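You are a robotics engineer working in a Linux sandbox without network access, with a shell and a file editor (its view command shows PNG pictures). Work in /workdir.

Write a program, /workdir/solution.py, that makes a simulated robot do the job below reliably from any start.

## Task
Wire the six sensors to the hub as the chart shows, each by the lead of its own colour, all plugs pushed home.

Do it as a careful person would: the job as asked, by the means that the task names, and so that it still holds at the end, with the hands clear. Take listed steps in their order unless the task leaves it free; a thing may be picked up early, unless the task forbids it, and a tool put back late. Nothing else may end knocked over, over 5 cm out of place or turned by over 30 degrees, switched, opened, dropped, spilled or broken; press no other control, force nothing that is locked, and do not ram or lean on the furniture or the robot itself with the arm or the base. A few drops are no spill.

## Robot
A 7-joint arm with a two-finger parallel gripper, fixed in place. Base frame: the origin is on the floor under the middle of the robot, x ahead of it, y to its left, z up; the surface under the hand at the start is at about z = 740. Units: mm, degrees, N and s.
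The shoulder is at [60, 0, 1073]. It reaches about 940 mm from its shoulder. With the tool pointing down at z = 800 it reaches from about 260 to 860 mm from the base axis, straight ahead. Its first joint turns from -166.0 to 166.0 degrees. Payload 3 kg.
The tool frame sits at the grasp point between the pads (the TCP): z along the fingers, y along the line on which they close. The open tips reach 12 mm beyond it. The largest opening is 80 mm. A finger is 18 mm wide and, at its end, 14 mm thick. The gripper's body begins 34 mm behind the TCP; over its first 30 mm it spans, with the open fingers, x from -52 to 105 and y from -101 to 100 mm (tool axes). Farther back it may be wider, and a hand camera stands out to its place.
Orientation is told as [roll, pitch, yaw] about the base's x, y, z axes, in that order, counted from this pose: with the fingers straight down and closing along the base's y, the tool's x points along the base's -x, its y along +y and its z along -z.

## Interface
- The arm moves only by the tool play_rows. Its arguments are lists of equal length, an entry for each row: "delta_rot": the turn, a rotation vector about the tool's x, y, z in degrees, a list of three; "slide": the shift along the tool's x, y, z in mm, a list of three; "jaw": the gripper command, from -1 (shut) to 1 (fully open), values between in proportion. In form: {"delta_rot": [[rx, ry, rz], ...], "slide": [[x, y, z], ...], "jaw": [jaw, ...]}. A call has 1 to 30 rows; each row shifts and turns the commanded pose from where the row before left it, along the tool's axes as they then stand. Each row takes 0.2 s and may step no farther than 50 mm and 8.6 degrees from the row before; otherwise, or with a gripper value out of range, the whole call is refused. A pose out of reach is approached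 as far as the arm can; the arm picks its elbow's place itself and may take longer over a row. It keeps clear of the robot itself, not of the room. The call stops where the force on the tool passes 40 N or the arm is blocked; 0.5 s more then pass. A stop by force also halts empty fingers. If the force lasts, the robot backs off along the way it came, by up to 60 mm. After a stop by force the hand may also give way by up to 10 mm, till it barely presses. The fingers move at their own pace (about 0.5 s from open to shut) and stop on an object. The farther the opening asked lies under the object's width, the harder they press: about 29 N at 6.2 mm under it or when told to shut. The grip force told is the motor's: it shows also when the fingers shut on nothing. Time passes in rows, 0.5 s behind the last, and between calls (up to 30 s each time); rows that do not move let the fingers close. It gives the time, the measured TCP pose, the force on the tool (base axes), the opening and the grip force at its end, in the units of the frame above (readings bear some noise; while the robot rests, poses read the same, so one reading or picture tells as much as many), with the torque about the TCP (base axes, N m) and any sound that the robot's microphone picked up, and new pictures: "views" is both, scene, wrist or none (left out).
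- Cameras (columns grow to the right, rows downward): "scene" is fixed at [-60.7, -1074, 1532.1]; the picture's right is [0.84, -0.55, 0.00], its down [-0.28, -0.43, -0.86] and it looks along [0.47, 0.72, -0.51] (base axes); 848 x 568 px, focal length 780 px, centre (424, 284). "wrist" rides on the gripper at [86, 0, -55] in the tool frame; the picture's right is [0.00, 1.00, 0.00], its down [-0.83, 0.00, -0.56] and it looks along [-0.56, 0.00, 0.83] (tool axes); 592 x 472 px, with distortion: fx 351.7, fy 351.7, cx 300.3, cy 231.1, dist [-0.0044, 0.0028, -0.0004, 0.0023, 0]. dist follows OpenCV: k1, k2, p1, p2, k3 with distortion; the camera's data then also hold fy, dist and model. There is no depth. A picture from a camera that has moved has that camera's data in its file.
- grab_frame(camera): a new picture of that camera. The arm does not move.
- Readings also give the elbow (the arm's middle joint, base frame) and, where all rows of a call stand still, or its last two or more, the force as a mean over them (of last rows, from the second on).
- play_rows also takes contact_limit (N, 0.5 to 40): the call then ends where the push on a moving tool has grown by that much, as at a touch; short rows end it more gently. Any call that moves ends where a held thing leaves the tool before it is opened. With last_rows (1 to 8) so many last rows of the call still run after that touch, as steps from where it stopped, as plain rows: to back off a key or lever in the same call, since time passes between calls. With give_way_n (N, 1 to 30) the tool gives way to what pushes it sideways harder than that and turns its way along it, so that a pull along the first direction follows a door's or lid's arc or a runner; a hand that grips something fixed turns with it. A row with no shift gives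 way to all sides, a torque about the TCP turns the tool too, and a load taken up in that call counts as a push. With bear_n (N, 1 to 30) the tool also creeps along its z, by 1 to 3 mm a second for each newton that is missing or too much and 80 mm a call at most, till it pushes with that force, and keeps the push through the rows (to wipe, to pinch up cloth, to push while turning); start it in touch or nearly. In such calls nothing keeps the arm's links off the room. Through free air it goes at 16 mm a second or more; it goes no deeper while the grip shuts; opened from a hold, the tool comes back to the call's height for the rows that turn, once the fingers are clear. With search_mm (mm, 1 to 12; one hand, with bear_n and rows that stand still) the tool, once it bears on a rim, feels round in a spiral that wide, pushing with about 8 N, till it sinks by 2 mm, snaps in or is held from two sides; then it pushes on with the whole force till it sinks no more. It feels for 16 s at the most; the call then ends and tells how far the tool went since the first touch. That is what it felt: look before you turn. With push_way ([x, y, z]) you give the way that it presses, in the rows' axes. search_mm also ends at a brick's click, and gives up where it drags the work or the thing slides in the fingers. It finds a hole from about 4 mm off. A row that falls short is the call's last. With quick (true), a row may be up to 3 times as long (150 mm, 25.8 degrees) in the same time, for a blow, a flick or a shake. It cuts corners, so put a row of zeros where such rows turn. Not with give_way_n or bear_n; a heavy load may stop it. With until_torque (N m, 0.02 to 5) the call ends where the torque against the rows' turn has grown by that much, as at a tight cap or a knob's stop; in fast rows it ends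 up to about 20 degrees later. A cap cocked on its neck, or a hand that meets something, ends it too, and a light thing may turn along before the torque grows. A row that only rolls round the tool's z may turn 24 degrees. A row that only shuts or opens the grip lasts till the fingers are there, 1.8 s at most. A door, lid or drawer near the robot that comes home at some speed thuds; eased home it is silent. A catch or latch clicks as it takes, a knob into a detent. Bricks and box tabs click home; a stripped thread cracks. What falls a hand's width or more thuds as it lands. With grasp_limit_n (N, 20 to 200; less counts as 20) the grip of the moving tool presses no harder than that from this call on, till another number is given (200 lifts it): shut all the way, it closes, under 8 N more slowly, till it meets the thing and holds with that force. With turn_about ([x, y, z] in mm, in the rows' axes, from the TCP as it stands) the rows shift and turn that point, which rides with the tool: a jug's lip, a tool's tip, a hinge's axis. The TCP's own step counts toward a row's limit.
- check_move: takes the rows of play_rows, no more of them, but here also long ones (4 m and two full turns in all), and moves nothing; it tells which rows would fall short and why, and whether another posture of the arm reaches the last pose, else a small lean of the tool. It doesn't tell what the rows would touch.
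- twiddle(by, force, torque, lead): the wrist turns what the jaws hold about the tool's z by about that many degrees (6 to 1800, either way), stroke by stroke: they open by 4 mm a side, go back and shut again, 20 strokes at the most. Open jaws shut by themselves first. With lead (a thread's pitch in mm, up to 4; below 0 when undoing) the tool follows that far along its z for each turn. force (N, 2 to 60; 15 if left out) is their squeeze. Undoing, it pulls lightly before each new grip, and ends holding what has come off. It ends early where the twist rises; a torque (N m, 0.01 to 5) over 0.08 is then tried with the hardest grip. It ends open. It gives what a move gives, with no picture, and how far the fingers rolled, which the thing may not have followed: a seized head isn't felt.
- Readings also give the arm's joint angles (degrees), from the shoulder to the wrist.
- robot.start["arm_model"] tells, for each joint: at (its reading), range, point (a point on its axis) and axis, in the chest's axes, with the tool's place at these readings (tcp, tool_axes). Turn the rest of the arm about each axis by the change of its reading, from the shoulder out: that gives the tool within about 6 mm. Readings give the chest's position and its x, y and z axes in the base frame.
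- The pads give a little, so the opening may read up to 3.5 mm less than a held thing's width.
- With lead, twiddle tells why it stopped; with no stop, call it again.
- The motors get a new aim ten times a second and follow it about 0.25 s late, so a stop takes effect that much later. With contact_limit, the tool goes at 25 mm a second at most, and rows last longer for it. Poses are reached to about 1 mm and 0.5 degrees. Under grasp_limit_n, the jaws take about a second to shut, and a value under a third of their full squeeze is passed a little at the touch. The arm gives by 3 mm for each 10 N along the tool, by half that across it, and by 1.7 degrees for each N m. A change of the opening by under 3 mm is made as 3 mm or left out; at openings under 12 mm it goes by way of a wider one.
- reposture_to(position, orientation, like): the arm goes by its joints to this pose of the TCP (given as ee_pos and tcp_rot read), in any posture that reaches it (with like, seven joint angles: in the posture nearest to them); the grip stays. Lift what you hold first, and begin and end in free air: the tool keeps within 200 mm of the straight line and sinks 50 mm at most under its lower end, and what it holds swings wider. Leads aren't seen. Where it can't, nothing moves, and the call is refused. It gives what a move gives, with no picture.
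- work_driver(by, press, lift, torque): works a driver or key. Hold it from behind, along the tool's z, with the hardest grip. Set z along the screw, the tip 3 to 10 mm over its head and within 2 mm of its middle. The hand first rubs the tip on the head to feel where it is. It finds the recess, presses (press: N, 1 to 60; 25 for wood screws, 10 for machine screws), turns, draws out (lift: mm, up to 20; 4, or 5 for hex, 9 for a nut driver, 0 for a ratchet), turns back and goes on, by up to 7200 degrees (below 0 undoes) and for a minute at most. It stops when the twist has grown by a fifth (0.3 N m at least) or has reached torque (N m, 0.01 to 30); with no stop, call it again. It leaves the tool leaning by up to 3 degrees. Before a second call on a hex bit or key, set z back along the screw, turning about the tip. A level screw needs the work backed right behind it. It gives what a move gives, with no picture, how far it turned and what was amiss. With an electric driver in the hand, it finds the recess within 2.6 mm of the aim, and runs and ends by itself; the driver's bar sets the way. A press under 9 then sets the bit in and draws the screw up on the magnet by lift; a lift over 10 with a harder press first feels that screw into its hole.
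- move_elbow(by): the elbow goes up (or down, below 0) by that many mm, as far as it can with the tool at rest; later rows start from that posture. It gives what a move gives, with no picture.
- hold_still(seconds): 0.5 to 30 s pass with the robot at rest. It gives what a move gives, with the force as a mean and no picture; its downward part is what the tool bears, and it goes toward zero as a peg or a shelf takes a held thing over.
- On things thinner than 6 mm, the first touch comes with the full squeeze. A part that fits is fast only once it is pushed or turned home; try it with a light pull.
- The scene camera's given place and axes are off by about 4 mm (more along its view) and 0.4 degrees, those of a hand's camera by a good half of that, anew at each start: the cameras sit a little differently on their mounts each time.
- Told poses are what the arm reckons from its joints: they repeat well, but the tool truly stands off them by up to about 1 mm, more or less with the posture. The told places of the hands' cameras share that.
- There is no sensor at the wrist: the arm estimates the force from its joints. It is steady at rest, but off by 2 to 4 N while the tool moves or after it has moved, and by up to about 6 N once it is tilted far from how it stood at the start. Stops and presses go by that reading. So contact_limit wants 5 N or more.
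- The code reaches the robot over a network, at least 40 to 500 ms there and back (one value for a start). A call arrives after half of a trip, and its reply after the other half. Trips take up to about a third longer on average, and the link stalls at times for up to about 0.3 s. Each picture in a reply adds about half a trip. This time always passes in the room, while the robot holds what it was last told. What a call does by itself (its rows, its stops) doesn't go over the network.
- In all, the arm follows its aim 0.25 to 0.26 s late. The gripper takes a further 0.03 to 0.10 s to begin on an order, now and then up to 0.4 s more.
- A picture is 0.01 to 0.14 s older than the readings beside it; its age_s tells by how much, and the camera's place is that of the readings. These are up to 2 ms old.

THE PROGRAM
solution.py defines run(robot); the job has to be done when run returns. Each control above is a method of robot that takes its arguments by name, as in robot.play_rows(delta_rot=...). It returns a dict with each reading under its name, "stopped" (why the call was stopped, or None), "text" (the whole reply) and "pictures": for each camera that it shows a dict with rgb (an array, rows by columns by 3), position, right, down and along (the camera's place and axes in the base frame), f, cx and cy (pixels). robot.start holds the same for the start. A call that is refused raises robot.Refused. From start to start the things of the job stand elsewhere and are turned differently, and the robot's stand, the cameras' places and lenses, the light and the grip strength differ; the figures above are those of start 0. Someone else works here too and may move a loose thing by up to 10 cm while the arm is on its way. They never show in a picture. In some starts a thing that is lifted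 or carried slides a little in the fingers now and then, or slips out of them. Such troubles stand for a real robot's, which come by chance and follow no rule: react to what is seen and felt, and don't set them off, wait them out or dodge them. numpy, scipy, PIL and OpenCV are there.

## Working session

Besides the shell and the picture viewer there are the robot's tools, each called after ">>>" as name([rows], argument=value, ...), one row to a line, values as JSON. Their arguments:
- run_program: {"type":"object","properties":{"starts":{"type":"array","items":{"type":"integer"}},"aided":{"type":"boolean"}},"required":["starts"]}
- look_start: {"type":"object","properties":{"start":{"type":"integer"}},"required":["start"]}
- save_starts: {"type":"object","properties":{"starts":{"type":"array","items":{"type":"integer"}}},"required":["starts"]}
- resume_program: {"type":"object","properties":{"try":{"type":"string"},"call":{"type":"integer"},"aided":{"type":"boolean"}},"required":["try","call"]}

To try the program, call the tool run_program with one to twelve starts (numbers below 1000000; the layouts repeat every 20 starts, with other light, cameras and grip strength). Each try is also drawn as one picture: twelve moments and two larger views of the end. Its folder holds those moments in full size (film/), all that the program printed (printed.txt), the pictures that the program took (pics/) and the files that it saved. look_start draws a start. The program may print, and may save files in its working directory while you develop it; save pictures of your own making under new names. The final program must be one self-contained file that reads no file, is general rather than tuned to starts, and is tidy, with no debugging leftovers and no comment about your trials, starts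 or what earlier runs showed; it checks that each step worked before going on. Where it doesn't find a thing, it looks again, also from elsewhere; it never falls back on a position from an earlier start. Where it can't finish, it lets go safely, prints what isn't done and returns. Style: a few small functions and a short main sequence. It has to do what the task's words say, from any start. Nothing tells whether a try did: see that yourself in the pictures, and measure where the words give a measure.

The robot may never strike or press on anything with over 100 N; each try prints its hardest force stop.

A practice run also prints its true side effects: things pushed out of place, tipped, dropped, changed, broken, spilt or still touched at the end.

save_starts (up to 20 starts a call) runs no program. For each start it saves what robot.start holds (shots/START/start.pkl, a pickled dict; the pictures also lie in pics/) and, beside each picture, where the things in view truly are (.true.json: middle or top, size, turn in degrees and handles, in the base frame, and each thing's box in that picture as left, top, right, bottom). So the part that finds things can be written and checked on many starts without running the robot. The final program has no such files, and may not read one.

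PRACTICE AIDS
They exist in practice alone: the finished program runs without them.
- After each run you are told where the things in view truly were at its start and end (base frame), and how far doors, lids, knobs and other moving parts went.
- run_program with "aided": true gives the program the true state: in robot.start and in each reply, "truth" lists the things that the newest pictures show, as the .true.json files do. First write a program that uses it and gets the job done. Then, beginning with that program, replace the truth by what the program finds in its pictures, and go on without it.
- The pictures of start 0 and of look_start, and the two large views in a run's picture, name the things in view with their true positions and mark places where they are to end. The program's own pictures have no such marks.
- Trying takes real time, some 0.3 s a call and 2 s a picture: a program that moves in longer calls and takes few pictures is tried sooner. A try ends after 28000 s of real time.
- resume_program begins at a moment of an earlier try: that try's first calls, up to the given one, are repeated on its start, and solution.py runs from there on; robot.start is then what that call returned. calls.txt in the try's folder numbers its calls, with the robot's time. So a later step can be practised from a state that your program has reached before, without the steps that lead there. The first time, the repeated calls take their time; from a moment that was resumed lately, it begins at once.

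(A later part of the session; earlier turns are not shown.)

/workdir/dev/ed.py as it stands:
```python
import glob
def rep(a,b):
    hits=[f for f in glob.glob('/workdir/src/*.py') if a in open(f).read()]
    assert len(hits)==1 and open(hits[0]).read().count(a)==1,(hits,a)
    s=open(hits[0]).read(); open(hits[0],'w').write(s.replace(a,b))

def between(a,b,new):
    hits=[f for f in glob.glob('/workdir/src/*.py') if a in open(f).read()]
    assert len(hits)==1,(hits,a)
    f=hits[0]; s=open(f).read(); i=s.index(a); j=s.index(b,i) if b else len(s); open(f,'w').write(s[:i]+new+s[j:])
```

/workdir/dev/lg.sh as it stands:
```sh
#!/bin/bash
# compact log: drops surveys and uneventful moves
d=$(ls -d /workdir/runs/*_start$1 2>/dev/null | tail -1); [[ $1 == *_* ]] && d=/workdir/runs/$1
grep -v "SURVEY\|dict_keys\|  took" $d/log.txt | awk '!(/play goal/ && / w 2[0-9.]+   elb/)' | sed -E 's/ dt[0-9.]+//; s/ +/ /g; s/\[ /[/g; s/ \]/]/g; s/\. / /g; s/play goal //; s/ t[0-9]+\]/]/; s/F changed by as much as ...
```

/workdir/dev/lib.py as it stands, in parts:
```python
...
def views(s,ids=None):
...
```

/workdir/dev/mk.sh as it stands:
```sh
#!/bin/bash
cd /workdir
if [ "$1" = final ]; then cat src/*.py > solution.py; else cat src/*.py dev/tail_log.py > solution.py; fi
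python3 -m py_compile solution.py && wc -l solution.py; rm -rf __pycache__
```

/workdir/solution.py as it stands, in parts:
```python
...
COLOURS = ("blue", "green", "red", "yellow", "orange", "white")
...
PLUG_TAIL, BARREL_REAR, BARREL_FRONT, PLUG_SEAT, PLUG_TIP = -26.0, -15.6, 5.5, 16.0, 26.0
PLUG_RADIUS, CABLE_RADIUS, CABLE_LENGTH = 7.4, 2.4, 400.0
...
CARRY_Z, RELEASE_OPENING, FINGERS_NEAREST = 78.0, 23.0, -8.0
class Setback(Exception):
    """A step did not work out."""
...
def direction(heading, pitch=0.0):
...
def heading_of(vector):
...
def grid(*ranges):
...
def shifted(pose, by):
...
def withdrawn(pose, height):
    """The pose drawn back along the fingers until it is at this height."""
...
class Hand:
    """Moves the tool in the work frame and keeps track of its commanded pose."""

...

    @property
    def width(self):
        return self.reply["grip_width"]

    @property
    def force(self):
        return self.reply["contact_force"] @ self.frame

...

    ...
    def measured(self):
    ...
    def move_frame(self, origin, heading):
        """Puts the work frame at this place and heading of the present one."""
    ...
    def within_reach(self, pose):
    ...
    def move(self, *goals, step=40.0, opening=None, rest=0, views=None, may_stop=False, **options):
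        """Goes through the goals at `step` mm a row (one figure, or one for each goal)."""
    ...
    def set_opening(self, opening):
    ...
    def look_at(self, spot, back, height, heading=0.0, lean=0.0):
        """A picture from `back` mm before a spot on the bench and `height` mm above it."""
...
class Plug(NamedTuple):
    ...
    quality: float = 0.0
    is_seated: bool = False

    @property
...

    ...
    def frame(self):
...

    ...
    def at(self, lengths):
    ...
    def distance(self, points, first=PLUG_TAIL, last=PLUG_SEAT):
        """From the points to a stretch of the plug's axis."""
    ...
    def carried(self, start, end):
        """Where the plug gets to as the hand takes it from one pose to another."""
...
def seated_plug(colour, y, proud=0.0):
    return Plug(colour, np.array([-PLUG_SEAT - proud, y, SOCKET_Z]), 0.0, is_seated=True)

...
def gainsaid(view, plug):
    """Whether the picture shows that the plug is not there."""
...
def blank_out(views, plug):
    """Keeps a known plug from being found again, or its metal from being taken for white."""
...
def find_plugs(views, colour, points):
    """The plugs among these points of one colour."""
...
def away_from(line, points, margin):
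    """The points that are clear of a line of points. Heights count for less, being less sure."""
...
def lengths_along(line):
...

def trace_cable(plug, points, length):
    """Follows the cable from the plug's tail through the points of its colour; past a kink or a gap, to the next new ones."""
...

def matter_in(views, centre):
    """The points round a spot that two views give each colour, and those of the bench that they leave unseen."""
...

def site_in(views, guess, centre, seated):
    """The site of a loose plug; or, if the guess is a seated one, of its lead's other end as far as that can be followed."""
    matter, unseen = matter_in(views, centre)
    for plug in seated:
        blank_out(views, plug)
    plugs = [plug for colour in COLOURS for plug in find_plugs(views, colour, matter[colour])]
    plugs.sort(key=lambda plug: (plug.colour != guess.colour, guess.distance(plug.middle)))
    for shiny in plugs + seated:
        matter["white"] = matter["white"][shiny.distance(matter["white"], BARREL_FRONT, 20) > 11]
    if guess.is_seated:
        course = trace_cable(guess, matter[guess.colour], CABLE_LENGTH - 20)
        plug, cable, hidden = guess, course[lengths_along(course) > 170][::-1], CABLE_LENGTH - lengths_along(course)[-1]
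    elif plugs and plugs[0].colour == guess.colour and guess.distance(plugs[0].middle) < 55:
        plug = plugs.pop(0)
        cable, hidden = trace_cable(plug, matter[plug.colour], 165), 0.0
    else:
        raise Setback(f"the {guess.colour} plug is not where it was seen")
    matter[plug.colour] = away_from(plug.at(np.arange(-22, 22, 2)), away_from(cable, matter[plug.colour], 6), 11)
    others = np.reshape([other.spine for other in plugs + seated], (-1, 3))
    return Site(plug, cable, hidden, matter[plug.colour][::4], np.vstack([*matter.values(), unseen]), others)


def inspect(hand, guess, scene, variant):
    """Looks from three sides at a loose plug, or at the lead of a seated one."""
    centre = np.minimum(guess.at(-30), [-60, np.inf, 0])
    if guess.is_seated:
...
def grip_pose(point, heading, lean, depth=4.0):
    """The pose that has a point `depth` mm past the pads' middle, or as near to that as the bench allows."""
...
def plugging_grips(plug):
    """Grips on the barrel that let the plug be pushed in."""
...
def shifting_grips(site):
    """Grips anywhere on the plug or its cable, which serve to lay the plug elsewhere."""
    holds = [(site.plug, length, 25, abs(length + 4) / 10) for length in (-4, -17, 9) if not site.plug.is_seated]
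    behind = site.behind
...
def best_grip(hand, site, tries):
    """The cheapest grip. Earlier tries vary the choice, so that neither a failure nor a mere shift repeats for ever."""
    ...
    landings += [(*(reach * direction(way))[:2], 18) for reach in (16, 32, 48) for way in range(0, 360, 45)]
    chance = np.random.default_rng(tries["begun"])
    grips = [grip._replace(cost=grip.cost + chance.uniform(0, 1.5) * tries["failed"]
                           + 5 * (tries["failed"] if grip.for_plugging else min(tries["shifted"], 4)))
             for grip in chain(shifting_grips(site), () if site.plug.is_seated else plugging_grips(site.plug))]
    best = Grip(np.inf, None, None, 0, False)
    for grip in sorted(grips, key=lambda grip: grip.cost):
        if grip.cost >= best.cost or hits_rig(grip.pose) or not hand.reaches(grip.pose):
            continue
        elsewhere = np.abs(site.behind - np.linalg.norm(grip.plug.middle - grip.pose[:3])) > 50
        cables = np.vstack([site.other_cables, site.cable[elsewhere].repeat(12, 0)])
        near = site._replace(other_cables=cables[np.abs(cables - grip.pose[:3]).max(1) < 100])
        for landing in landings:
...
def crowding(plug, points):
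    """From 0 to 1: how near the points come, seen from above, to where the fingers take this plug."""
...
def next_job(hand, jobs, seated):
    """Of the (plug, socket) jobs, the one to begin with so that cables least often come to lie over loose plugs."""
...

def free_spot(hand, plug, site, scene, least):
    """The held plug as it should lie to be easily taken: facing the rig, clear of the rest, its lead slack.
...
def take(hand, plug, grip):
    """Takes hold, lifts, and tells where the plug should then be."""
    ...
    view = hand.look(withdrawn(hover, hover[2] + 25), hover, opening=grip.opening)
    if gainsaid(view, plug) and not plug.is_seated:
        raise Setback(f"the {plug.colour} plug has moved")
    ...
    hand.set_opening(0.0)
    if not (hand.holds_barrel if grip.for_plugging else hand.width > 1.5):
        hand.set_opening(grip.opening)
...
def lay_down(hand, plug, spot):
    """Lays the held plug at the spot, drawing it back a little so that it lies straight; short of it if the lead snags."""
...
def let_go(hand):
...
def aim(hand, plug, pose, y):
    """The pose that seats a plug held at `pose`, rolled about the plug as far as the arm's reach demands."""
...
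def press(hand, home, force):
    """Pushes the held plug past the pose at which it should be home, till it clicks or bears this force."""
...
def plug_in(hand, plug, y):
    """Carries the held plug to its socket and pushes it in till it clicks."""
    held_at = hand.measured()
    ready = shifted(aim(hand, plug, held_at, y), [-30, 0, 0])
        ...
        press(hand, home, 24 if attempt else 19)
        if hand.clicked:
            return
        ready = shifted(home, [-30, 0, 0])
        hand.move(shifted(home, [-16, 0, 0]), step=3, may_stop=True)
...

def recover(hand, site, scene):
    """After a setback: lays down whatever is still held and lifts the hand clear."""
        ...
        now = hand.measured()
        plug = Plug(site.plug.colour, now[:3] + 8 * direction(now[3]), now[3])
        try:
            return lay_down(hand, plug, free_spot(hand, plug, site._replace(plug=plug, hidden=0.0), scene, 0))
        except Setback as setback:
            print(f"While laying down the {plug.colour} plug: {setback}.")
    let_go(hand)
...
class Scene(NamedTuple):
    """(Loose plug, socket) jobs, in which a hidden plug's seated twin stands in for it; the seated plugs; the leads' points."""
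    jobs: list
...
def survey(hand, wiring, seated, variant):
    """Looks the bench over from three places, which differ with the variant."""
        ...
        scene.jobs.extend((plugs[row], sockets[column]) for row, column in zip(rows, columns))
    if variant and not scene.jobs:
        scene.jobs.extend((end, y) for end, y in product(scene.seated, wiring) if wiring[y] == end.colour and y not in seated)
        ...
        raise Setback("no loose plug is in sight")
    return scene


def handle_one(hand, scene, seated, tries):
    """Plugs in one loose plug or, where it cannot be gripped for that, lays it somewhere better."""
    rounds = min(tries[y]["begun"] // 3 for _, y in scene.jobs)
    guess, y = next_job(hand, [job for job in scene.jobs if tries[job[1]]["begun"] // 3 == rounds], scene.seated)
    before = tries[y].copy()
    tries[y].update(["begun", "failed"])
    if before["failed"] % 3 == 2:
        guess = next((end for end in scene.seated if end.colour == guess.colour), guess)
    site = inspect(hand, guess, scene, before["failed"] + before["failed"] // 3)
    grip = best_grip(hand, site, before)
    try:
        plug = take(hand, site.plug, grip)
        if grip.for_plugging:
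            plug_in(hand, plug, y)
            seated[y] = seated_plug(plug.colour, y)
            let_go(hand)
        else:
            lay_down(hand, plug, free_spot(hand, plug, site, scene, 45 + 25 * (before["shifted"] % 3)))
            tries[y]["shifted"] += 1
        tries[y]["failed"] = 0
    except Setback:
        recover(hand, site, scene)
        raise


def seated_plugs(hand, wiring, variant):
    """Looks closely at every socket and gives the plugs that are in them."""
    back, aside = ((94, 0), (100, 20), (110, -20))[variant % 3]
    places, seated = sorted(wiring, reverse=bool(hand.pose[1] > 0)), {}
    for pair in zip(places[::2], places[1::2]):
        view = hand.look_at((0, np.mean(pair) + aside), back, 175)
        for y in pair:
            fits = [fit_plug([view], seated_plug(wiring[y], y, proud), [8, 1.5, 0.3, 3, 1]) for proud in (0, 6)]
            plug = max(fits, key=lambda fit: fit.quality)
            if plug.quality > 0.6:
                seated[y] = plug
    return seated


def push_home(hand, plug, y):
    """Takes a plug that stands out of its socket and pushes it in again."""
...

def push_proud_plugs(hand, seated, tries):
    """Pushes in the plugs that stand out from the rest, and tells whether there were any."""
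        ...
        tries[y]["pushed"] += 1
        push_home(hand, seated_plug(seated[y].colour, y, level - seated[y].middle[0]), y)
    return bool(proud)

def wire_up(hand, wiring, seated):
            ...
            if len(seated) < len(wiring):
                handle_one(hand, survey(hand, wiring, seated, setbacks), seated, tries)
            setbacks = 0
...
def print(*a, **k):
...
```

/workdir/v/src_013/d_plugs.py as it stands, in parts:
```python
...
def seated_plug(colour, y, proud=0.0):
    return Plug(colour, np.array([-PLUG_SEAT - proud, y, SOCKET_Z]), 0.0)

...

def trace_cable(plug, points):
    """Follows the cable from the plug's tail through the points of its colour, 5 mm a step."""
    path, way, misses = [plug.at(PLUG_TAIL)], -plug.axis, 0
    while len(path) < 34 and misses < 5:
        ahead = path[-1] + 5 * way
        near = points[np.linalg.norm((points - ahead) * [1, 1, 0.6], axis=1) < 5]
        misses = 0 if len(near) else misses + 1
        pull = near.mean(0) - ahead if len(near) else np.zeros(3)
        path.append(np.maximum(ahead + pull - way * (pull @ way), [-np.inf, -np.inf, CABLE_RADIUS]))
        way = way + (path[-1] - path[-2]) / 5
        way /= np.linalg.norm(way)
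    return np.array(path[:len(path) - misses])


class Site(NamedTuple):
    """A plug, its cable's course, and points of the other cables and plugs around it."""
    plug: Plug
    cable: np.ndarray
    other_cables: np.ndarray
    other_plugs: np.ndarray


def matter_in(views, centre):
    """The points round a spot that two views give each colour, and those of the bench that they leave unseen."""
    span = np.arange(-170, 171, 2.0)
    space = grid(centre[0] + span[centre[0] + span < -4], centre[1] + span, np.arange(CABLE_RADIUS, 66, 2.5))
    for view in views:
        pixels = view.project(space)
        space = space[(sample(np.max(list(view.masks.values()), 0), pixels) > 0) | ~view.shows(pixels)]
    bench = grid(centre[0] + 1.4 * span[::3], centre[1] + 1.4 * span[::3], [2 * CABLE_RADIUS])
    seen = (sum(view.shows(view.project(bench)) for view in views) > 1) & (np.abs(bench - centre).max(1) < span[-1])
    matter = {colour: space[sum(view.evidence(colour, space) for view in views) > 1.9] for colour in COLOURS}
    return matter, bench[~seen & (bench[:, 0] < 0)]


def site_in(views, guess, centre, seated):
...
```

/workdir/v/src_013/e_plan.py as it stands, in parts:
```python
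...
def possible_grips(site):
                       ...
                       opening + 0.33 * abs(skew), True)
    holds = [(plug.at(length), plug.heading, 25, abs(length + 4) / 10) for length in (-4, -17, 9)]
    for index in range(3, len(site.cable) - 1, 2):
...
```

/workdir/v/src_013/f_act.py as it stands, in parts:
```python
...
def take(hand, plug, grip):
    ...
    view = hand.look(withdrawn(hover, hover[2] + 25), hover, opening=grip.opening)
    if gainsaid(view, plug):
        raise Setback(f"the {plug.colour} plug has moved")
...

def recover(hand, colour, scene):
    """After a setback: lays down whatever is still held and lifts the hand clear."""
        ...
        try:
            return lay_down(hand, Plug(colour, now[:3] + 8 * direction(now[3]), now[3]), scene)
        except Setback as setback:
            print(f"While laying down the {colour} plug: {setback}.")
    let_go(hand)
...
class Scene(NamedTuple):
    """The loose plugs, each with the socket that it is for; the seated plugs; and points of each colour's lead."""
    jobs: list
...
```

View /workdir/v/a.png

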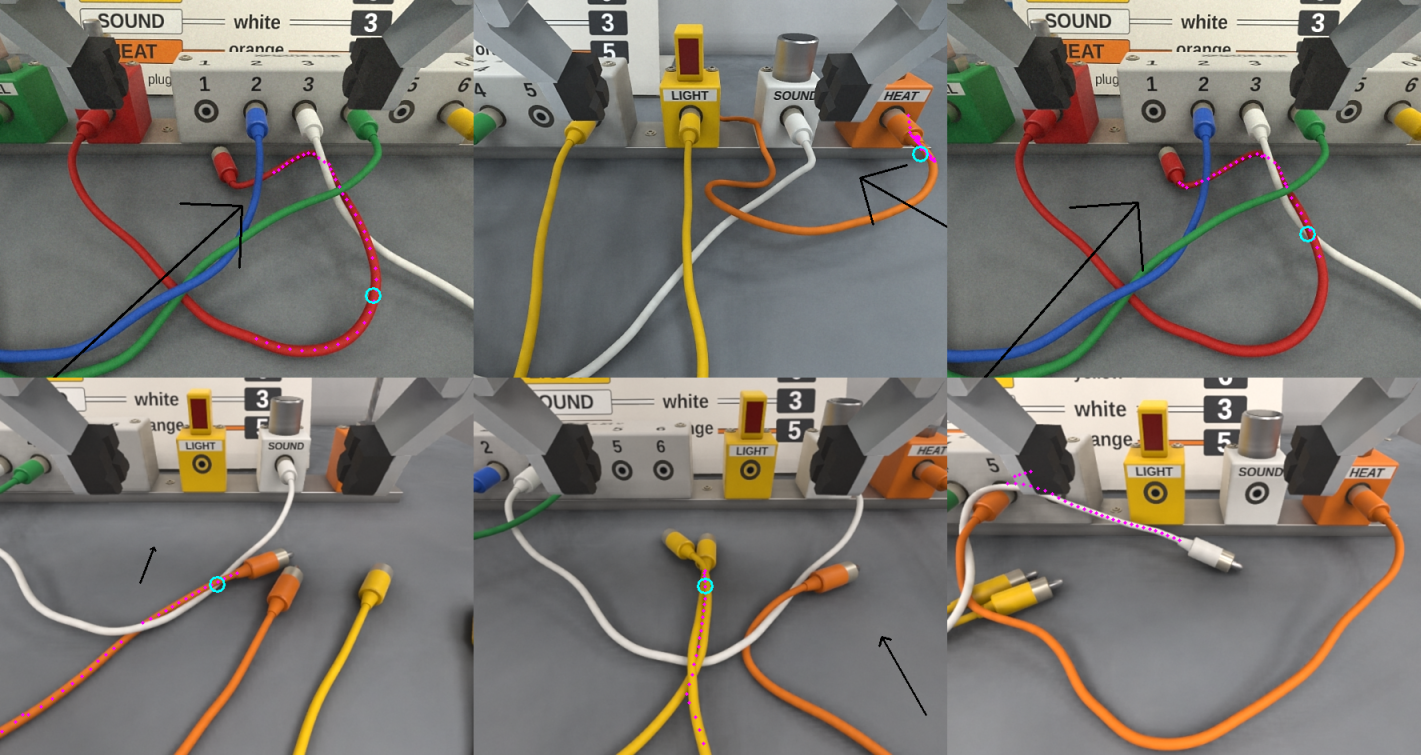

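```bash
cd /workdir && cp -r src v/src_standin && cat > dev/e1.py <<'E'
from ed import *
rep('''    is_seated: bool = False
''','')
rep("SOCKET_Z]), 0.0, is_seated=True)","SOCKET_Z]), 0.0)")
between('def trace_cable','def matter_in','''def trace_cable(plug, points):
    """Follows the cable from the plug's tail through the points of its colour; past a kink or a gap, to the next new ones."""
    path, way = [plug.at(PLUG_TAIL)], -plug.axis
    points = away_from(plug.spine, points, 11)
    while lengths_along(path)[-1] < 165:
        ahead = path[-1] + 5 * way
        near = points[np.linalg.norm((points - ahead) * [1, 1, 0.6], axis=1) < 5]
        if len(near):
            path.append(near.mean(0) - way * ((near.mean(0) - ahead) @ way))
        else:
            points = away_from(path, points, 7)
            gaps = np.linalg.norm(points - ahead, axis=1)
            if np.sum(gaps < 40) < 8:
                break
            path.append(points[np.linalg.norm(points - points[np.argsort(gaps)[4]], axis=1) < 5].mean(0))
        way = way + (path[-1] - path[-2]) / (5 if len(near) else 2)
        way /= np.linalg.norm(way)
    return np.array(path)


class Site(NamedTuple):
    """A plug, its cable's course, and points around it: of the rest of its lead, of all other cable, and of other plugs."""
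    plug: Plug
    cable: np.ndarray
    own_lead: np.ndarray
    other_cables: np.ndarray
    other_plugs: np.ndarray

    @property
    def behind(self):
        """How far along the lead each point of the cable is from the plug's middle."""
        return lengths_along(self.cable) - PLUG_TAIL


''')
between('def site_in',None,'''def site_in(views, guess, centre, seated):
    matter, unseen = matter_in(views, centre)
    for plug in seated:
        blank_out(views, plug)
    plugs = [plug for colour in COLOURS for plug in find_plugs(views, colour, matter[colour])]
    plugs.sort(key=lambda plug: (plug.colour != guess.colour, guess.distance(plug.middle)))
    if not plugs or plugs[0].colour != guess.colour or guess.distance(plugs[0].middle) > 55:
        raise Setback(f"the {guess.colour} plug is not where it was seen")
    for shiny in plugs + seated:
        matter["white"] = matter["white"][shiny.distance(matter["white"], BARREL_FRONT, 20) > 11]
    plug, cable = plugs[0], trace_cable(plugs[0], matter[guess.colour])
    matter[plug.colour] = away_from(plug.at(np.arange(-22, 22, 2)), away_from(cable, matter[plug.colour], 6), 11)
    others = np.reshape([other.spine for other in plugs[1:] + seated], (-1, 3))
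    return Site(plug, cable, matter[plug.colour][::4], np.vstack([*matter.values(), unseen]), others)


def inspect(hand, guess, seated, variant):
    """Looks at a plug from three sides."""
    centre = np.minimum(guess.at(-30), [-60, np.inf, 0])
    swing = (0, 20, -20)[variant % 3]
    stands = ((110, 190, swing - 55, 0), (150, 135, swing, 16), (110, 190, swing + 55, 0))
    return site_in([hand.look_at(centre, *stand) for stand in stands], guess, centre, seated)


''')
rep('''    @property
    def way_in(self):''','''    @property
    def behind(self):
        return np.linalg.norm(self.plug.middle - self.pose[:3])

    @property
    def way_in(self):''')
rep(" for length in (-4, -17, 9) if not site.plug.is_seated]"," for length in (-4, -17, 9)]")
between('    chance = np.random','    best = Grip','''    chance = np.random.default_rng(tries["begun"])
    whims = chance.uniform(0, 2.5 * min(tries["failed"] + tries["shifted"], 3), 20)
    grips = [grip._replace(cost=grip.cost + chance.uniform(5, 6.5) * tries["failed"]) for grip in plugging_grips(site.plug)]
    grips += [grip._replace(cost=grip.cost + whims[int(grip.behind / 20)] + 3 * min(tries["shifted"], 6))
              for grip in shifting_grips(site)]
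''')
rep('''        elsewhere = np.abs(site.behind - np.linalg.norm(grip.plug.middle - grip.pose[:3])) > 50
        cables = np.vstack([site.other_cables, site.cable[elsewhere].repeat(12, 0)])
''','''        cables = np.vstack([site.other_cables, site.cable[np.abs(site.behind - grip.behind) > 50].repeat(12, 0)])
''')
between('def free_spot',None,'''def free_spot(hand, source, behind, least, scene, own_lead):
    """Where to lay a plug so that it is easily taken: facing the rig, clear of the rest, its lead slack.

    It comes from `source`, is to move by `least` mm, and is held `behind` mm along its lead; from far behind it only trails.
    """
    others = np.vstack([own_lead, *(scene.leads[other] for other in COLOURS if other != source.colour)])
    others = others[np.abs(others[:, 1] - hand.pose[1]) < 260]
    anchors = [end.at(PLUG_TAIL) for end in scene.seated if end.colour == source.colour]

    def lying(hold):
        heading = np.clip(heading_of(source.middle - hold), -50, 50) * np.interp(behind, [70, 120], [0, 1])
        return Plug(source.colour, hold + behind * direction(heading), heading)

    def cost(hold):
        spot, drawn = lying(hold), np.linalg.norm(hold - source.middle) - behind
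        span = max((np.linalg.norm(hold - anchor) for anchor in anchors), default=0)
        poses = (grip_pose(spot.at(ahead - behind), spot.heading, lean) for ahead, lean in ((25, 12), (-25, 20)))
        return (150 * crowding(spot, others) + 0.7 * np.linalg.norm(hold[:2] - hand.pose[:2]) + 3 * max(least - drawn, 0)
                + 2 * max(spot.middle[0] + 80, 0) + 12 * max(span - 0.76 * (CABLE_LENGTH - PLUG_TAIL - behind), 0)
                + 1000 * (abs(hold[1]) > 480 or not all(map(hand.reaches, poses))))

    return lying(min(grid(np.arange(-200 - min(behind, 90), -69, 10), hand.pose[1] + np.arange(-170, 171, 10),
                          [PLUG_RADIUS]), key=cost))


''')
rep("    if gainsaid(view, plug) and not plug.is_seated:","    if gainsaid(view, plug):")
rep("if not (hand.holds_barrel if grip.for_plugging else hand.width > 1.5):","if not (hand.holds_barrel if grip.for_plugging else 1.5 < hand.width < (4.7 if grip.behind > 35 else 17)):")
rep("free_spot(hand, plug, site._replace(plug=plug, hidden=0.0), scene, 0))","free_spot(hand, plug, 8, 0, scene))")
rep("def recover(hand, site, scene):","def recover(hand, colour, scene):")
rep("Plug(site.plug.colour, now[:3]","Plug(colour, now[:3]")
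rep("While laying down the {plug.colour}","While laying down the {colour}")
rep("least, scene, own_lead):","least, scene, own_lead=np.empty((0, 3))):")
rep('''    """(Loose plug, socket) jobs, in which a hidden plug's seated twin stands in for it; the seated plugs; the leads' points."""''','''    """The loose plugs, each with the socket that it is for; the seated plugs; and points of each colour's lead."""''')
between('def push_home','def push_proud','')
rep('def recover(','''def take_seated(hand, plug, y):
    """Takes hold of a plug in its socket, and tells the pose at which it is home."""
    home = aim(hand, plug, grip_pose(plug.at(-4), 0, 19), y)
    pose = shifted(home, [plug.middle[0] + PLUG_SEAT, 0, 0])
    hand.move(withdrawn(pose, CARRY_Z + 40), withdrawn(pose, CARRY_Z), opening=RELEASE_OPENING + 2)
    if hand.move(pose, step=4, contact_limit=8, may_stop=True):
        hand.set_opening(0.0)
    if not hand.holds_barrel:
        let_go(hand)
        raise Setback(f"the seated {plug.colour} plug could not be gripped")
    return home


def lay_out_afresh(hand, plug, y, scene):
    """Unplugs the held plug and lifts it till the whole lead hangs free. Lays its other end down and plugs it in again."""
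    start = hand.measured()
    hand.move(shifted(hand.pose, [-25, 0, 0]), step=3)
    spot = free_spot(hand, plug, 0, 170, scene, plug.at(np.arange(-250, 0, 10)))
    x, aside, _ = spot.middle
    poses = [hand.within_reach(np.array([*place, 0, 10, 0])) for place in (
        (-200, y, 180), (-230, y, 400), (-150, aside, 560), (x + 90, aside, 500), (x + 90, aside, 420), (x - 60, aside, 250))]
    hand.move(*poses[:3], step=12)
    hand.move(*poses[3:5], step=10, rest=8)
    hand.move(poses[5], hand.within_reach(np.array([-200, y, 140, 0, 19, 0])), step=12)
    plug_in(hand, plug.carried(start, hand.measured()), y)


def recover(''')
rep("        push_home(hand, seated_plug(seated[y].colour, y, level - seated[y].middle[0]), y)\n","        press(hand, take_seated(hand, seated_plug(seated[y].colour, y, level - seated[y].middle[0]), y), 19)\n        let_go(hand)\n")
between('    if variant and not scene.jobs:','def seated_plugs','''    return scene


def handle_loose(hand, guess, y, scene, seated, tries):
    """Plugs in a loose plug or, where it cannot be gripped for that, lays it somewhere better."""
    site = inspect(hand, guess, scene.seated, tries["failed"])
    grip = best_grip(hand, site, tries)
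    plug = take(hand, site.plug, grip)
    if grip.for_plugging:
        plug_in(hand, plug, y)
        seated[y] = seated_plug(plug.colour, y)
    else:
        least = 45 + 25 * (tries["shifted"] % 3)
        lay_down(hand, plug, free_spot(hand, site.plug, grip.behind, least, scene, site.own_lead))
        tries["shifted"] += 1


def handle_one(hand, scene, wiring, seated, tries):
    """Does the next job. A plug that stays hidden or hemmed in is freed by way of its lead's seated end."""
    twins = {y: end for y, end in product(wiring, seated) if y not in seated and wiring[y] == wiring[end]}
    if scene.jobs:
        rounds = min(tries[y]["begun"] // 4 for _, y in scene.jobs)
        guess, y = next_job(hand, [job for job in scene.jobs if tries[job[1]]["begun"] // 4 == rounds], scene.seated)
    else:
        guess, y = None, min(wiring.keys() - seated.keys(), key=lambda y: tries[y]["failed"])
    tries[y]["begun"] += 1
    try:
        if y in twins and (tries[y]["failed"] % 3 == 2 or tries[y]["begun"] % 4 == 0):
            end = seated_plug(wiring[y], twins[y])
            take_seated(hand, end, twins[y])
            lay_out_afresh(hand, end, twins[y], scene)
        elif guess:
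            handle_loose(hand, guess, y, scene, seated, tries[y])
        else:
            raise Setback("no loose plug is in sight")
        tries[y]["failed"] = 0
    except Setback:
        tries[y]["failed"] += 1
        recover(hand, wiring[y], scene)
        raise


''')
rep("survey(hand, wiring, seated, setbacks), seated, tries)","survey(hand, wiring, seated, setbacks), wiring, seated, tries)")
rep('''        if hand.clicked:
            return
''','''        if hand.clicked:
            return let_go(hand)
''')
rep("pushes it in till it clicks.\"\"\"\n    held_at","pushes it in till it clicks, and lets go.\"\"\"\n    held_at")
rep("to its socket and pushes","to its socket, pushes")
E
(cd dev; python3 e1.py); sed -i "s/^_wrap('push_home'.*/_wrap('take_seated', lambda r, h, p, y: _log('  SEATED-GRIP', p.colour, y))\n_wrap('lay_out_afresh', None, lambda h, p, y, s: _log('AFRESH', p.colour, y))/" dev/tail_log.py
dev/mk.sh; cat > dev/mkres.py <<'E'
# appends a resume harness with the frame of an earlier try: mkres.py RUN_startS
from lib import *
v=views(sys.argv[1],[12])[12]
m=np.r_[(v.eye-v.told_eye)@v.told_axes,Rotation.from_matrix(v.told_axes.T@v.axes).as_rotvec(degrees=True)]
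open('/workdir/solution.py','a').write(f'''
def find_rig(hand):
    hand.move_frame(np.array({(v.origin-[0,0,740]).tolist()}), {heading_of(v.frame[:,0])}); hand.mount=np.array({m.tolist()}); hand.sounds="pop"
def read_chart(hand): return dict(blue=2,green=4,red=1,yellow=6,white=3,orange=5)
''')
E
python3 dev/mkres.py 013_start33; grep -E "^\[(89|9[0-2]) " runs/013_start33/log.txt | cut -c1-100; sed -n 88,93p runs/013_start33/calls.txt
```

```text
1316 solution.py
[89 t270] SEATS v47 w19:0.1 r175:-1.4 b335:-1.2
[92 t278] SURVEY v50 dt1.3 b57(-126,151,-38) g255(-128,377,-22) g-19(-152,317,-22) r95(-21,98,14) y-
[92 t278] JOB dt0.3 red[-21.1  97.7   7.4] h14.0 p-0.0 q0.97 -> 95
88 267.3 s play_rows
89 269.8 s play_rows
90 272.6 s play_rows
91 275.4 s play_rows
92 278.2 s play_rows
93 282.5 s play_rows
```

```bash
cd /workdir && cat > dev/h_afresh.py <<'E'

def wire_up(hand, wiring, seated):
    mv = Hand.move
    def move(self, *goals, **k):
        r = mv(self, *goals, **k)
        if _S.get('film') and self.pose[2] > 100: cv2.imwrite(f"f{_S['n']:03d}.png", self.robot.grab_frame(camera="scene")["pictures"]["scene"]["rgb"][:, :, ::-1])
        return r
    Hand.move = move
    for want in (-255, 335):
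        scene = survey(hand, wiring, seated, 0)
        g, y = next(j for j in scene.jobs if j[1] == want)
        try:
            handle_loose(hand, g, y, scene, seated, Counter())
            if y not in seated: continue
            scene = survey(hand, wiring, seated, 0)
            end = seated_plug(wiring[y], y); take_seated(hand, end, y); _S['film'] = 1
            lay_out_afresh(hand, end, y, scene)
        except Setback as e:
            print(e); recover(hand, wiring[y], scene)
        _S['film'] = 0
    survey(hand, wiring, seated, 0)
E
dev/mk.sh; cat dev/h_afresh.py >> solution.py
```

```text
1316 solution.py
```

>>> run_program(starts=[18,8,13], aided=true)

```text
start 18: the program ran to its end; ended at 258 s after 99 calls; force stops 1, the hardest at 40 N; side effects: none; picture: runs/014_start18/film.png
truly, at the start (base frame, mm): blue lead middle [272.0, 334.0, 743.0]; blue plug middle [349.0, 436.0, 747.0], turned -51.0 degrees; blue plug middle [389.0, 386.0, 747.0], turned -51.0 degrees; green lead middle [144.0, 399.0, 743.0]; green plug middle [240.0, 483.0, 747.0], turned -63.0 degrees; green plug middle [269.0, 426.0, 747.0], turned -63.0 degrees; red lead middle [380.0, 248.0, 743.0]; red plug middle [430.0, 366.0, 747.0], turned -37.0 degrees; red plug middle [481.0, 328.0, 747.0], turned -37.0 degrees; yellow lead middle [601.0, -6.0, 743.0]; yellow plug middle [717.0, 47.0, 747.0], turned -80.0 degrees; yellow plug middle [728.0, -16.0, 747.0], turned -80.0 degrees; white lead middle [580.0, 140.0, 744.0]; white plug middle [587.0, 268.0, 747.0], turned -17.0 degrees; white plug middle [649.0, 249.0, 747.0], turned -19.0 degrees; orange lead middle [540.0, 108.0, 745.0]
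truly, at the end (base frame, mm): blue lead middle [263.0, 466.0, 761.0]; blue plug middle [349.0, 583.0, 782.0], turned -45.0 degrees; blue plug middle [201.0, 555.0, 749.0], turned 11.0 degrees; green lead middle [145.0, 399.0, 743.0]; green plug middle [242.0, 484.0, 748.0], turned -63.0 degrees; green plug middle [269.0, 426.0, 748.0], turned -63.0 degrees; red lead middle [380.0, 248.0, 743.0]; red plug middle [430.0, 366.0, 747.0], turned -37.0 degrees; red plug middle [481.0, 328.0, 747.0], turned -37.0 degrees; yellow lead middle [601.0, -7.0, 743.0]; yellow plug middle [718.0, 45.0, 748.0], turned -79.0 degrees; yellow plug middle [728.0, -16.0, 747.0], turned -80.0 degrees; white lead middle [634.0, 84.0, 753.0]; white plug middle [626.0, 195.0, 748.0], turned -42.0 degrees; white plug middle [766.0, 165.0, 782.0], turned -45.0 degrees; orange lead middle [562.0, -13.0, 749.0]
All six sensors are wired.

start 8: the program ran to its end; ended at 278 s after 98 calls; force stops 0; side effects: none; picture: runs/014_start8/film.png
truly, at the start (base frame, mm): blue lead middle [365.0, 425.0, 745.0]; blue plug middle [408.0, 545.0, 747.0], turned -32.0 degrees; blue plug middle [461.0, 511.0, 747.0], turned -38.0 degrees; green lead middle [203.0, 360.0, 741.0]; green plug middle [267.0, 472.0, 747.0], turned -45.0 degrees; green plug middle [313.0, 427.0, 747.0], turned -45.0 degrees; red lead middle [404.0, 356.0, 744.0]; red plug middle [507.0, 431.0, 747.0], turned -67.0 degrees; red plug middle [532.0, 372.0, 747.0], turned -69.0 degrees; yellow lead middle [681.0, 18.0, 743.0]; yellow plug middle [722.0, 139.0, 747.0], turned -33.0 degrees; yellow plug middle [776.0, 104.0, 747.0], turned -33.0 degrees; white lead middle [481.0, 241.0, 743.0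]; white plug middle [568.0, 335.0, 747.0], turned -57.0 degrees; white plug middle [603.0, 281.0, 747.0], turned -57.0 degrees; orange lead middle [531.0, 149.0, 743.0]
truly, at the end (base frame, mm): blue lead middle [266.0, 520.0, 773.0]; blue plug middle [349.0, 653.0, 782.0], turned -45.0 degrees; blue plug middle [185.0, 594.0, 748.0], turned -158.0 degrees; green lead middle [206.0, 365.0, 742.0]; green plug middle [269.0, 473.0, 748.0], turned -47.0 degrees; green plug middle [312.0, 438.0, 748.0], turned -45.0 degrees; red lead middle [394.0, 424.0, 748.0]; red plug middle [500.0, 445.0, 748.0], turned -105.0 degrees; red plug middle [529.0, 368.0, 748.0], turned -103.0 degrees; yellow lead middle [681.0, 18.0, 743.0]; yellow plug middle [722.0, 139.0, 747.0], turned -33.0 degrees; yellow plug middle [776.0, 104.0, 747.0], turned -33.0 degrees; white lead middle [630.0, 164.0, 752.0]; white plug middle [618.0, 289.0, 748.0], turned -32.0 degrees; white plug middle [766.0, 236.0, 782.0], turned -45.0 degrees; orange lead middle [531.0, 148.0, 743.0]
All six sensors are wired.

start 13: the program ran to its end; ended at 253 s after 101 calls; force stops 0; side effects: none; picture: runs/014_start13/film.png
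truly, at the start (base frame, mm): blue lead middle [343.0, 435.0, 743.0]; blue plug middle [448.0, 508.0, 747.0], turned -70.0 degrees; blue plug middle [470.0, 447.0, 747.0], turned -70.0 degrees; green lead middle [209.0, 523.0, 743.0]; green plug middle [310.0, 603.0, 747.0], turned -66.0 degrees; green plug middle [336.0, 544.0, 747.0], turned -66.0 degrees; red lead middle [563.0, 284.0, 744.0]; red plug middle [549.0, 409.0, 747.0], turned -5.0 degrees; red plug middle [612.0, 404.0, 747.0], turned -10.0 degrees; yellow lead middle [708.0, 11.0, 743.0]; yellow plug middle [744.0, 133.0, 747.0], turned -31.0 degrees; yellow plug middle [799.0, 101.0, 747.0], turned -31.0 degrees; white lead middle [560.0, 225.0, 743.0]; white plug middle [637.0, 336.0, 748.0], turned -49.0 degrees; white plug middle [663.0, 285.0, 747.0], turned -43.0 degrees; orange lead middle [663.0, 187.0, 743.0]
truly, at the end (base frame, mm): blue lead middle [313.0, 531.0, 752.0]; blue plug middle [420.0, 653.0, 782.0], turned -45.0 degrees; blue plug middle [419.0, 487.0, 748.0], turned -60.0 degrees; green lead middle [209.0, 523.0, 743.0]; green plug middle [310.0, 603.0, 747.0], turned -66.0 degrees; green plug middle [336.0, 544.0, 747.0], turned -66.0 degrees; red lead middle [629.0, 259.0, 748.0]; red plug middle [585.0, 384.0, 748.0], turned -156.0 degrees; red plug middle [632.0, 366.0, 748.0], turned 168.0 degrees; yellow lead middle [708.0, 11.0, 743.0]; yellow plug middle [744.0, 133.0, 747.0], turned -31.0 degrees; yellow plug middle [799.0, 101.0, 748.0], turned -31.0 degrees; white lead middle [697.0, 154.0, 767.0]; white plug middle [739.0, 38.0, 748.0], turned 65.0 degrees; white plug middle [837.0, 236.0, 782.0], turned -45.0 degrees; orange lead middle [663.0, 187.0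, 743.0]
All six sensors are wired.
```

```bash
cd /workdir && for s in 18 8 13; do echo == $s; dev/lg.sh $s 150 | grep -E "AFRESH|spot|pop|thud|limit|SHORT|>>|HOME|held|SEARCH"; grep SURVEY runs/014_start$s/log.txt | tail -1 | grep -oE " [wb]-?[0-9]+\([^)]*\)"; done; python3 - <<'E'
import cv2,glob,numpy as np,re,sys
sys.path.insert(0,'dev'); from lib import *
rows=[]
for s in (18,8,13):
    F=sorted(glob.glob(f'runs/014_start{s}/f[0-9]*.png')); print([f[-7:-4] for f in F])
    S=[int(i) for i in re.findall(r'SURVEY v(\d+)',open(f'runs/014_start{s}/log.txt').read())]; V=views(s,range(S[-1]-2,S[-1]+1))
    rows.append(np.hstack([cv2.resize(cv2.imread(f),(400,268),interpolation=cv2.INTER_AREA) for f in F[:2]]+[cv2.resize(v.rgb[::-1,::-1,::-1],(336,268),interpolation=cv2.INTER_AREA) for v in list(V.values())[::2]]))
cv2.imwrite('v/a.png',np.vstack(rows))
E
```

```text
== 18
[20] held v17 white[-45.8 -255.2 42.6] h0.1 p1.1 q0.51 exp d [-0 0.3 -0.1] h0.1 p-0.0 TRUE d[-0.1 1.1 0.5] h0 t90 w 13.9
[26] HOME white -255
[32] AFRESH white -255
[33] [-46.2 -254.8 45.8 0.1 19 0.] off [0.5 -0.2 0.1 0.1 0 -0.] F [0.8 -0.1 -0.3] w 14.1 pop elb 1222 
[33] spot [-120 -124.9] 0
[40] held v21 white[-45.9 -255.5 42.8] h0.0 p0.3 q0.68 exp d [-0 -0.6 -0.1] h0.0 p-0.2 TRUE d[0.8 0.7 -0.7] h0 t91 w 14.1
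[46] HOME white -255
[54] [-123.7 232.7 15.2 -6.2 17.9 0.] off [-0.3 -0.6 0.4 0.1 -0.2 0.1] F [0.2 1.1 1.4] w 28.3 row 18: F passed its limit at 40 N (the read elb 1255 [-
[58] held v29 blue[-46.4 334.6 42.8] h-0.2 p2.9 q0.79 exp d [0 0.3 -0.9] h-0.2 p0.1 TRUE d[-1.9 1 -1.6] h-1 t92 w 13.9
[62] [-32.2 335.3 47.7 0.1 16.1 -0.1] off [12 0.7 1.6 -0.3 -0.6 0.1] F [-3.2 2 0.] w 14.1 row 3: it sank and bears again, or is held from two sides; t
[62] SEARCH [0.7 1.1] 1.6
[66] HOME blue 335
[72] AFRESH blue 335
[73] [-45.4 335.2 45.6 -0.1 19.1 -0.] off [1.1 -0.8 -0.8 -0.1 0.1 -0.1] F [2.6 0.1 0.4] w 14.3 pop elb 1266 
[73] spot [-150 434.9] 0
[80] held v33 blue[-46.9 335.2 42.7] h0.2 p1.4 q0.84 exp d [-0 -0 -0.2] h0.2 p-0.2 TRUE d[-0.7 1.1 0.4] h0 t90 w 14.1
[86] HOME blue 335
[89] >> All six sensors are wired.
 b57(-138,422,55)
 w19(-92,-135,3)
== 8
[20] held v17 white[-46.3 -255.6 42.3] h0.1 p0.9 q0.56 exp d [-0 0.3 -0.1] h0.1 p-0.2 TRUE d[-0.3 0.5 -0.6] h-0 t90 w 13.7
[26] HOME white -255
[32] AFRESH white -255
[33] [-46.7 -255.3 45.9 -0 19 0.] off [0.5 -0.7 0.2 -0.1 -0 0.1] F [-0.1 -0.3 0.4] w 13.8 pop elb 1220 
[33] spot [-90 -105.5] 0
[41] held v21 white[-45.4 -256 42.2] h-0.0 p1.4 q0.61 exp d [0 0.6 0.2] h-0.0 p-0.2 TRUE d[0.2 0.9 -0.6] h-0 t91 w 13.8
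[47] HOME white -255
[59] held v29 blue[-46 334.5 42.6] h-0.2 p1.7 q0.71 exp d [0 0.6 -0.] h-0.2 p0.1 TRUE d[-0.2 1.6 -1.] h1 t92 w 14.0
[65] HOME blue 335
[71] AFRESH blue 335
[72] [-46 335.2 46.2 -0.1 18.9 0.] off [0.6 0.7 -0.1 0 -0 0.] F [0.4 0.7 -1.2] w 13.9 pop elb 1242 
[72] spot [-170 405.4] 0
[79] held v33 blue[-45.6 334 41.9] h0.0 p1.0 q0.84 exp d [-0 0.3 -0.3] h0.0 p-0.1 TRUE d[0.1 1.4 -0.2] h-0 t90 w 13.9
[85] HOME blue 335
[88] >> All six sensors are wired.
 b57(-173,411,67)
 w19(-82,-112,13)
== 13
[20] held v17 white[-45.9 -255.9 41.7] h0.1 p1.8 q0.70 exp d [-0 0.6 0.6] h0.1 p0.2 TRUE d[1 2.2 0.7] h0 t92 w 13.7
[26] HOME white -255
[32] AFRESH white -255
[33] [-46.4 -254.9 45.7 0 18.8 0.] off [0.5 -0.9 0.3 -0.1 -0.1 0.] F [0.8 -0.8 -0.4] w 13.7 pop elb 1168 
[33] spot [-130 -385.2] 0
[40] held v21 white[-45.3 -254.9 41.6] h-0.1 p0.6 q0.72 exp d [-0 0 0.5] h-0.1 p0.1 TRUE d[1.2 1.9 -0.2] h0 t91 w 13.7
[44] [-32 -254.8 46.3 0.1 18.1 -0.1] off [11 0.4 0.3 -0.1 -0.8 0.4] F [-1.6 -0.3 -0.5] w 13.7 row 3: it sank and bears again, or is held from two side
[44] SEARCH [0.1 0.2] 0.5
[48] HOME white -255
[60] held v29 blue[-46.1 334.3 42.6] h0.1 p2.6 q0.77 exp d [-0 0.3 -0.3] h0.1 p-0.1 TRUE d[1.2 1.8 -0.2] h0 t93 w 13.7
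[64] [-32.3 335.4 48.7 0 16.4 -0.] off [10.8 0.5 0.2 0 -1.7 -0.6] F [-1.2 0.6 -2.1] w 13.7 row 3: it sank and bears again, or is held from two sides; 
[64] SEARCH [0.5 0.1] 0.4
[68] HOME blue 335
[74] AFRESH blue 335
[75] [-45.8 335.3 45.5 -0.1 19.1 0.] off [1.1 0.2 -0.1 -0.2 0.1 0.] F [1.7 0.3 0.5] w 13.7 pop elb 1227 
[75] spot [-150 235.3] 0
[82] held v33 blue[-46.5 335.5 40.9] h0.1 p3.0 q0.79 exp d [-0 -0.3 0.7] h0.1 p0.3 TRUE d[0.2 1.9 0.5] h0 t92 w 13.7
[88] HOME blue 335
[91] >> All six sensors are wired.
 b57(-133,219,-14)
 w19(-225,-326,-70)
['035', '036', '038', '046', '075', '076', '078', '086']
['035', '037', '039', '047', '074', '075', '077', '085']
['035', '036', '038', '048', '077', '078', '080', '088']
```

View /workdir/v/a.png

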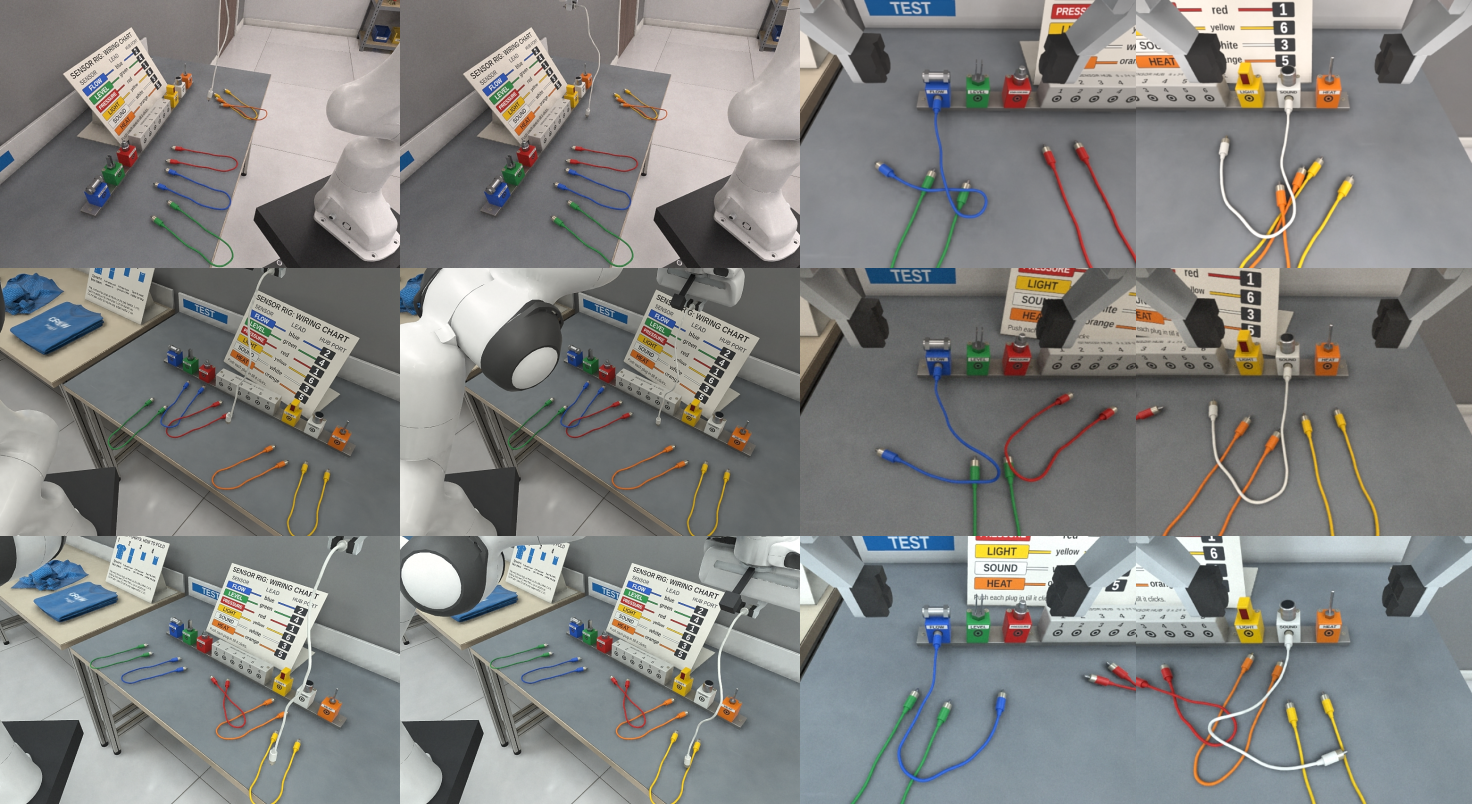

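```bash
cd /workdir && grep -E "^\[5[1-6] " runs/014_start18/log.txt | sed -E 's/ +/ /g' | cut -c1-260; echo; grep -E "^\[18[5-9] " runs/013_start37/log.txt | sed -E 's/ +/ /g' | cut -c1-260; echo; for s in 9 18 33 37; do dev/lg.sh 013_start$s 230 | grep -E '^\[[0-9]+\] \[[-0-9.]+ [-0-9.]+ 1[3-5]\.?[0-9]? ' | grep 'LIM\|limit'; done
```

```text
[52 t149] site v25 dt5.6 blue[-117.7 232. 8.8] h-6.2 p-1.1 q0.99 TRUE d[-1.8 0.9 -1.7] h-6 t90 34 6979 72
[52 t149] grip dt0.1 cost0.4 [-123.7 232.7 15.2 -6.2 17.9 0. ] 28 True [0. 0. 2.]
[54 t163] play goal [-123.7 232.7 15.2 -6.2 17.9 0. ] off [-0.3 -0.6 0.4 0.1 -0.2 0.1] F [0.2 1.1 1.4] w 28.3 row 18: F passed its limit at 40 N (the read elb 1255 [-73.6, -43.8, 143.0, 128.6, 90.8, 13.0, -47.2]
[55 t164] play goal [-124.1 232.1 15.6 -6.1 17.7 0.1] off [ 0.4 0.1 -0.5 0. 0.1 -0. ] F [0.3 0.4 1.1] w 13.9 elb 1255 [-73.7, -43.9, 143.0, 128.5, 91.0, 13.0, -47.4]
[56 t166] took v28 w 13.9

[185 t500] site v90 dt1.1 red[-140. 35.7 7.8] h-40.9 p-1.5 q0.97 TRUE d[0.5 0.3 1.6] h-41 t90 30 3627 63
[185 t500] grip dt0.0 cost0.0 [-144.7 39.8 15.2 -40.9 17.5 0. ] 28 True [0. 0. 1.5]
[187 t510] play goal [-144.7 39.8 15.2 -40.9 17.5 0. ] off [-0. 0.5 1.1 0. 0.2 0. ] F [ 0.6 -1.3 1. ] w 27.7 row 18: F passed its limit at 40 N (the read elb 1270 [71.1, 39.6, -27.6, 130.8, 83.2, 4.3, -35.8]
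[188 t512] play goal [-144.7 40.3 16.2 -40.8 17.7 0. ] off [0. 0. 0. 0. 0. 0.] F [ 0.7 -1. 0.7] w 13.8 elb 1270 [71.1, 39.6, -27.5, 130.8, 83.2, 4.3, -35.8]
[189 t513] took v93 w 13.8

[411] [-155 182.5 15.2 -54.2 18.4 0.] off [-7.6 10.8 1.2 -0.2 -0 -0.2] F [-1.3 -1.1 3.5] w 25.7 row 24: LIM t elb 1306 
[883] [-48.4 -125.1 15.4 -9.2 20 0.] off [-13.1 -0.6 16.3 0.3 -0.3 0.] F [-4.9 0.1 -0.2] w 42.6 row 20: LIM t elb 1267 
[195] [-52.6 -170.6 15.3 -17 19.4 0.] off [-2.8 11.8 17.9 0.1 0 0.1] F [-0.1 3 3.4] w 27.9 row 19: LIM t elb 1175 
[223] [-203.1 -129.8 15.4 12.1 20 0.] off [-16.4 -3.1 2.6 0 0 -0.2] F [-2.4 -0.7 7.9] w 26.4 row 17: LIM t elb 1272 
[17] [-98.3 215.6 14.3 11.2 6 -0.] off [-0.1 0.1 1.1 -0.2 -0.1 -0.3] F [-0.7 -0.8 0.5] w 10.5 row 1: F passed its limit at 40 N (the readi elb 1217 
[187] [-144.7 39.8 15.2 -40.9 17.5 0.] off [-0 0.5 1.1 0 0.2 0.] F [0.6 -1.3 1.] w 27.7 row 18: F passed its limit at 40 N (the read elb 1270 [71.1, 39.6, -27.6, 130.8, 83.2, 4.3, -35.8]
[244] [-245.6 -277.4 14.1 12.1 6 0.] off [-0.2 0.1 0.6 0.1 -0 -0.] F [-0.5 1.3 4.1] w 4.9 row 1: F passed its limit at 40 N (the readi elb 1211 
```

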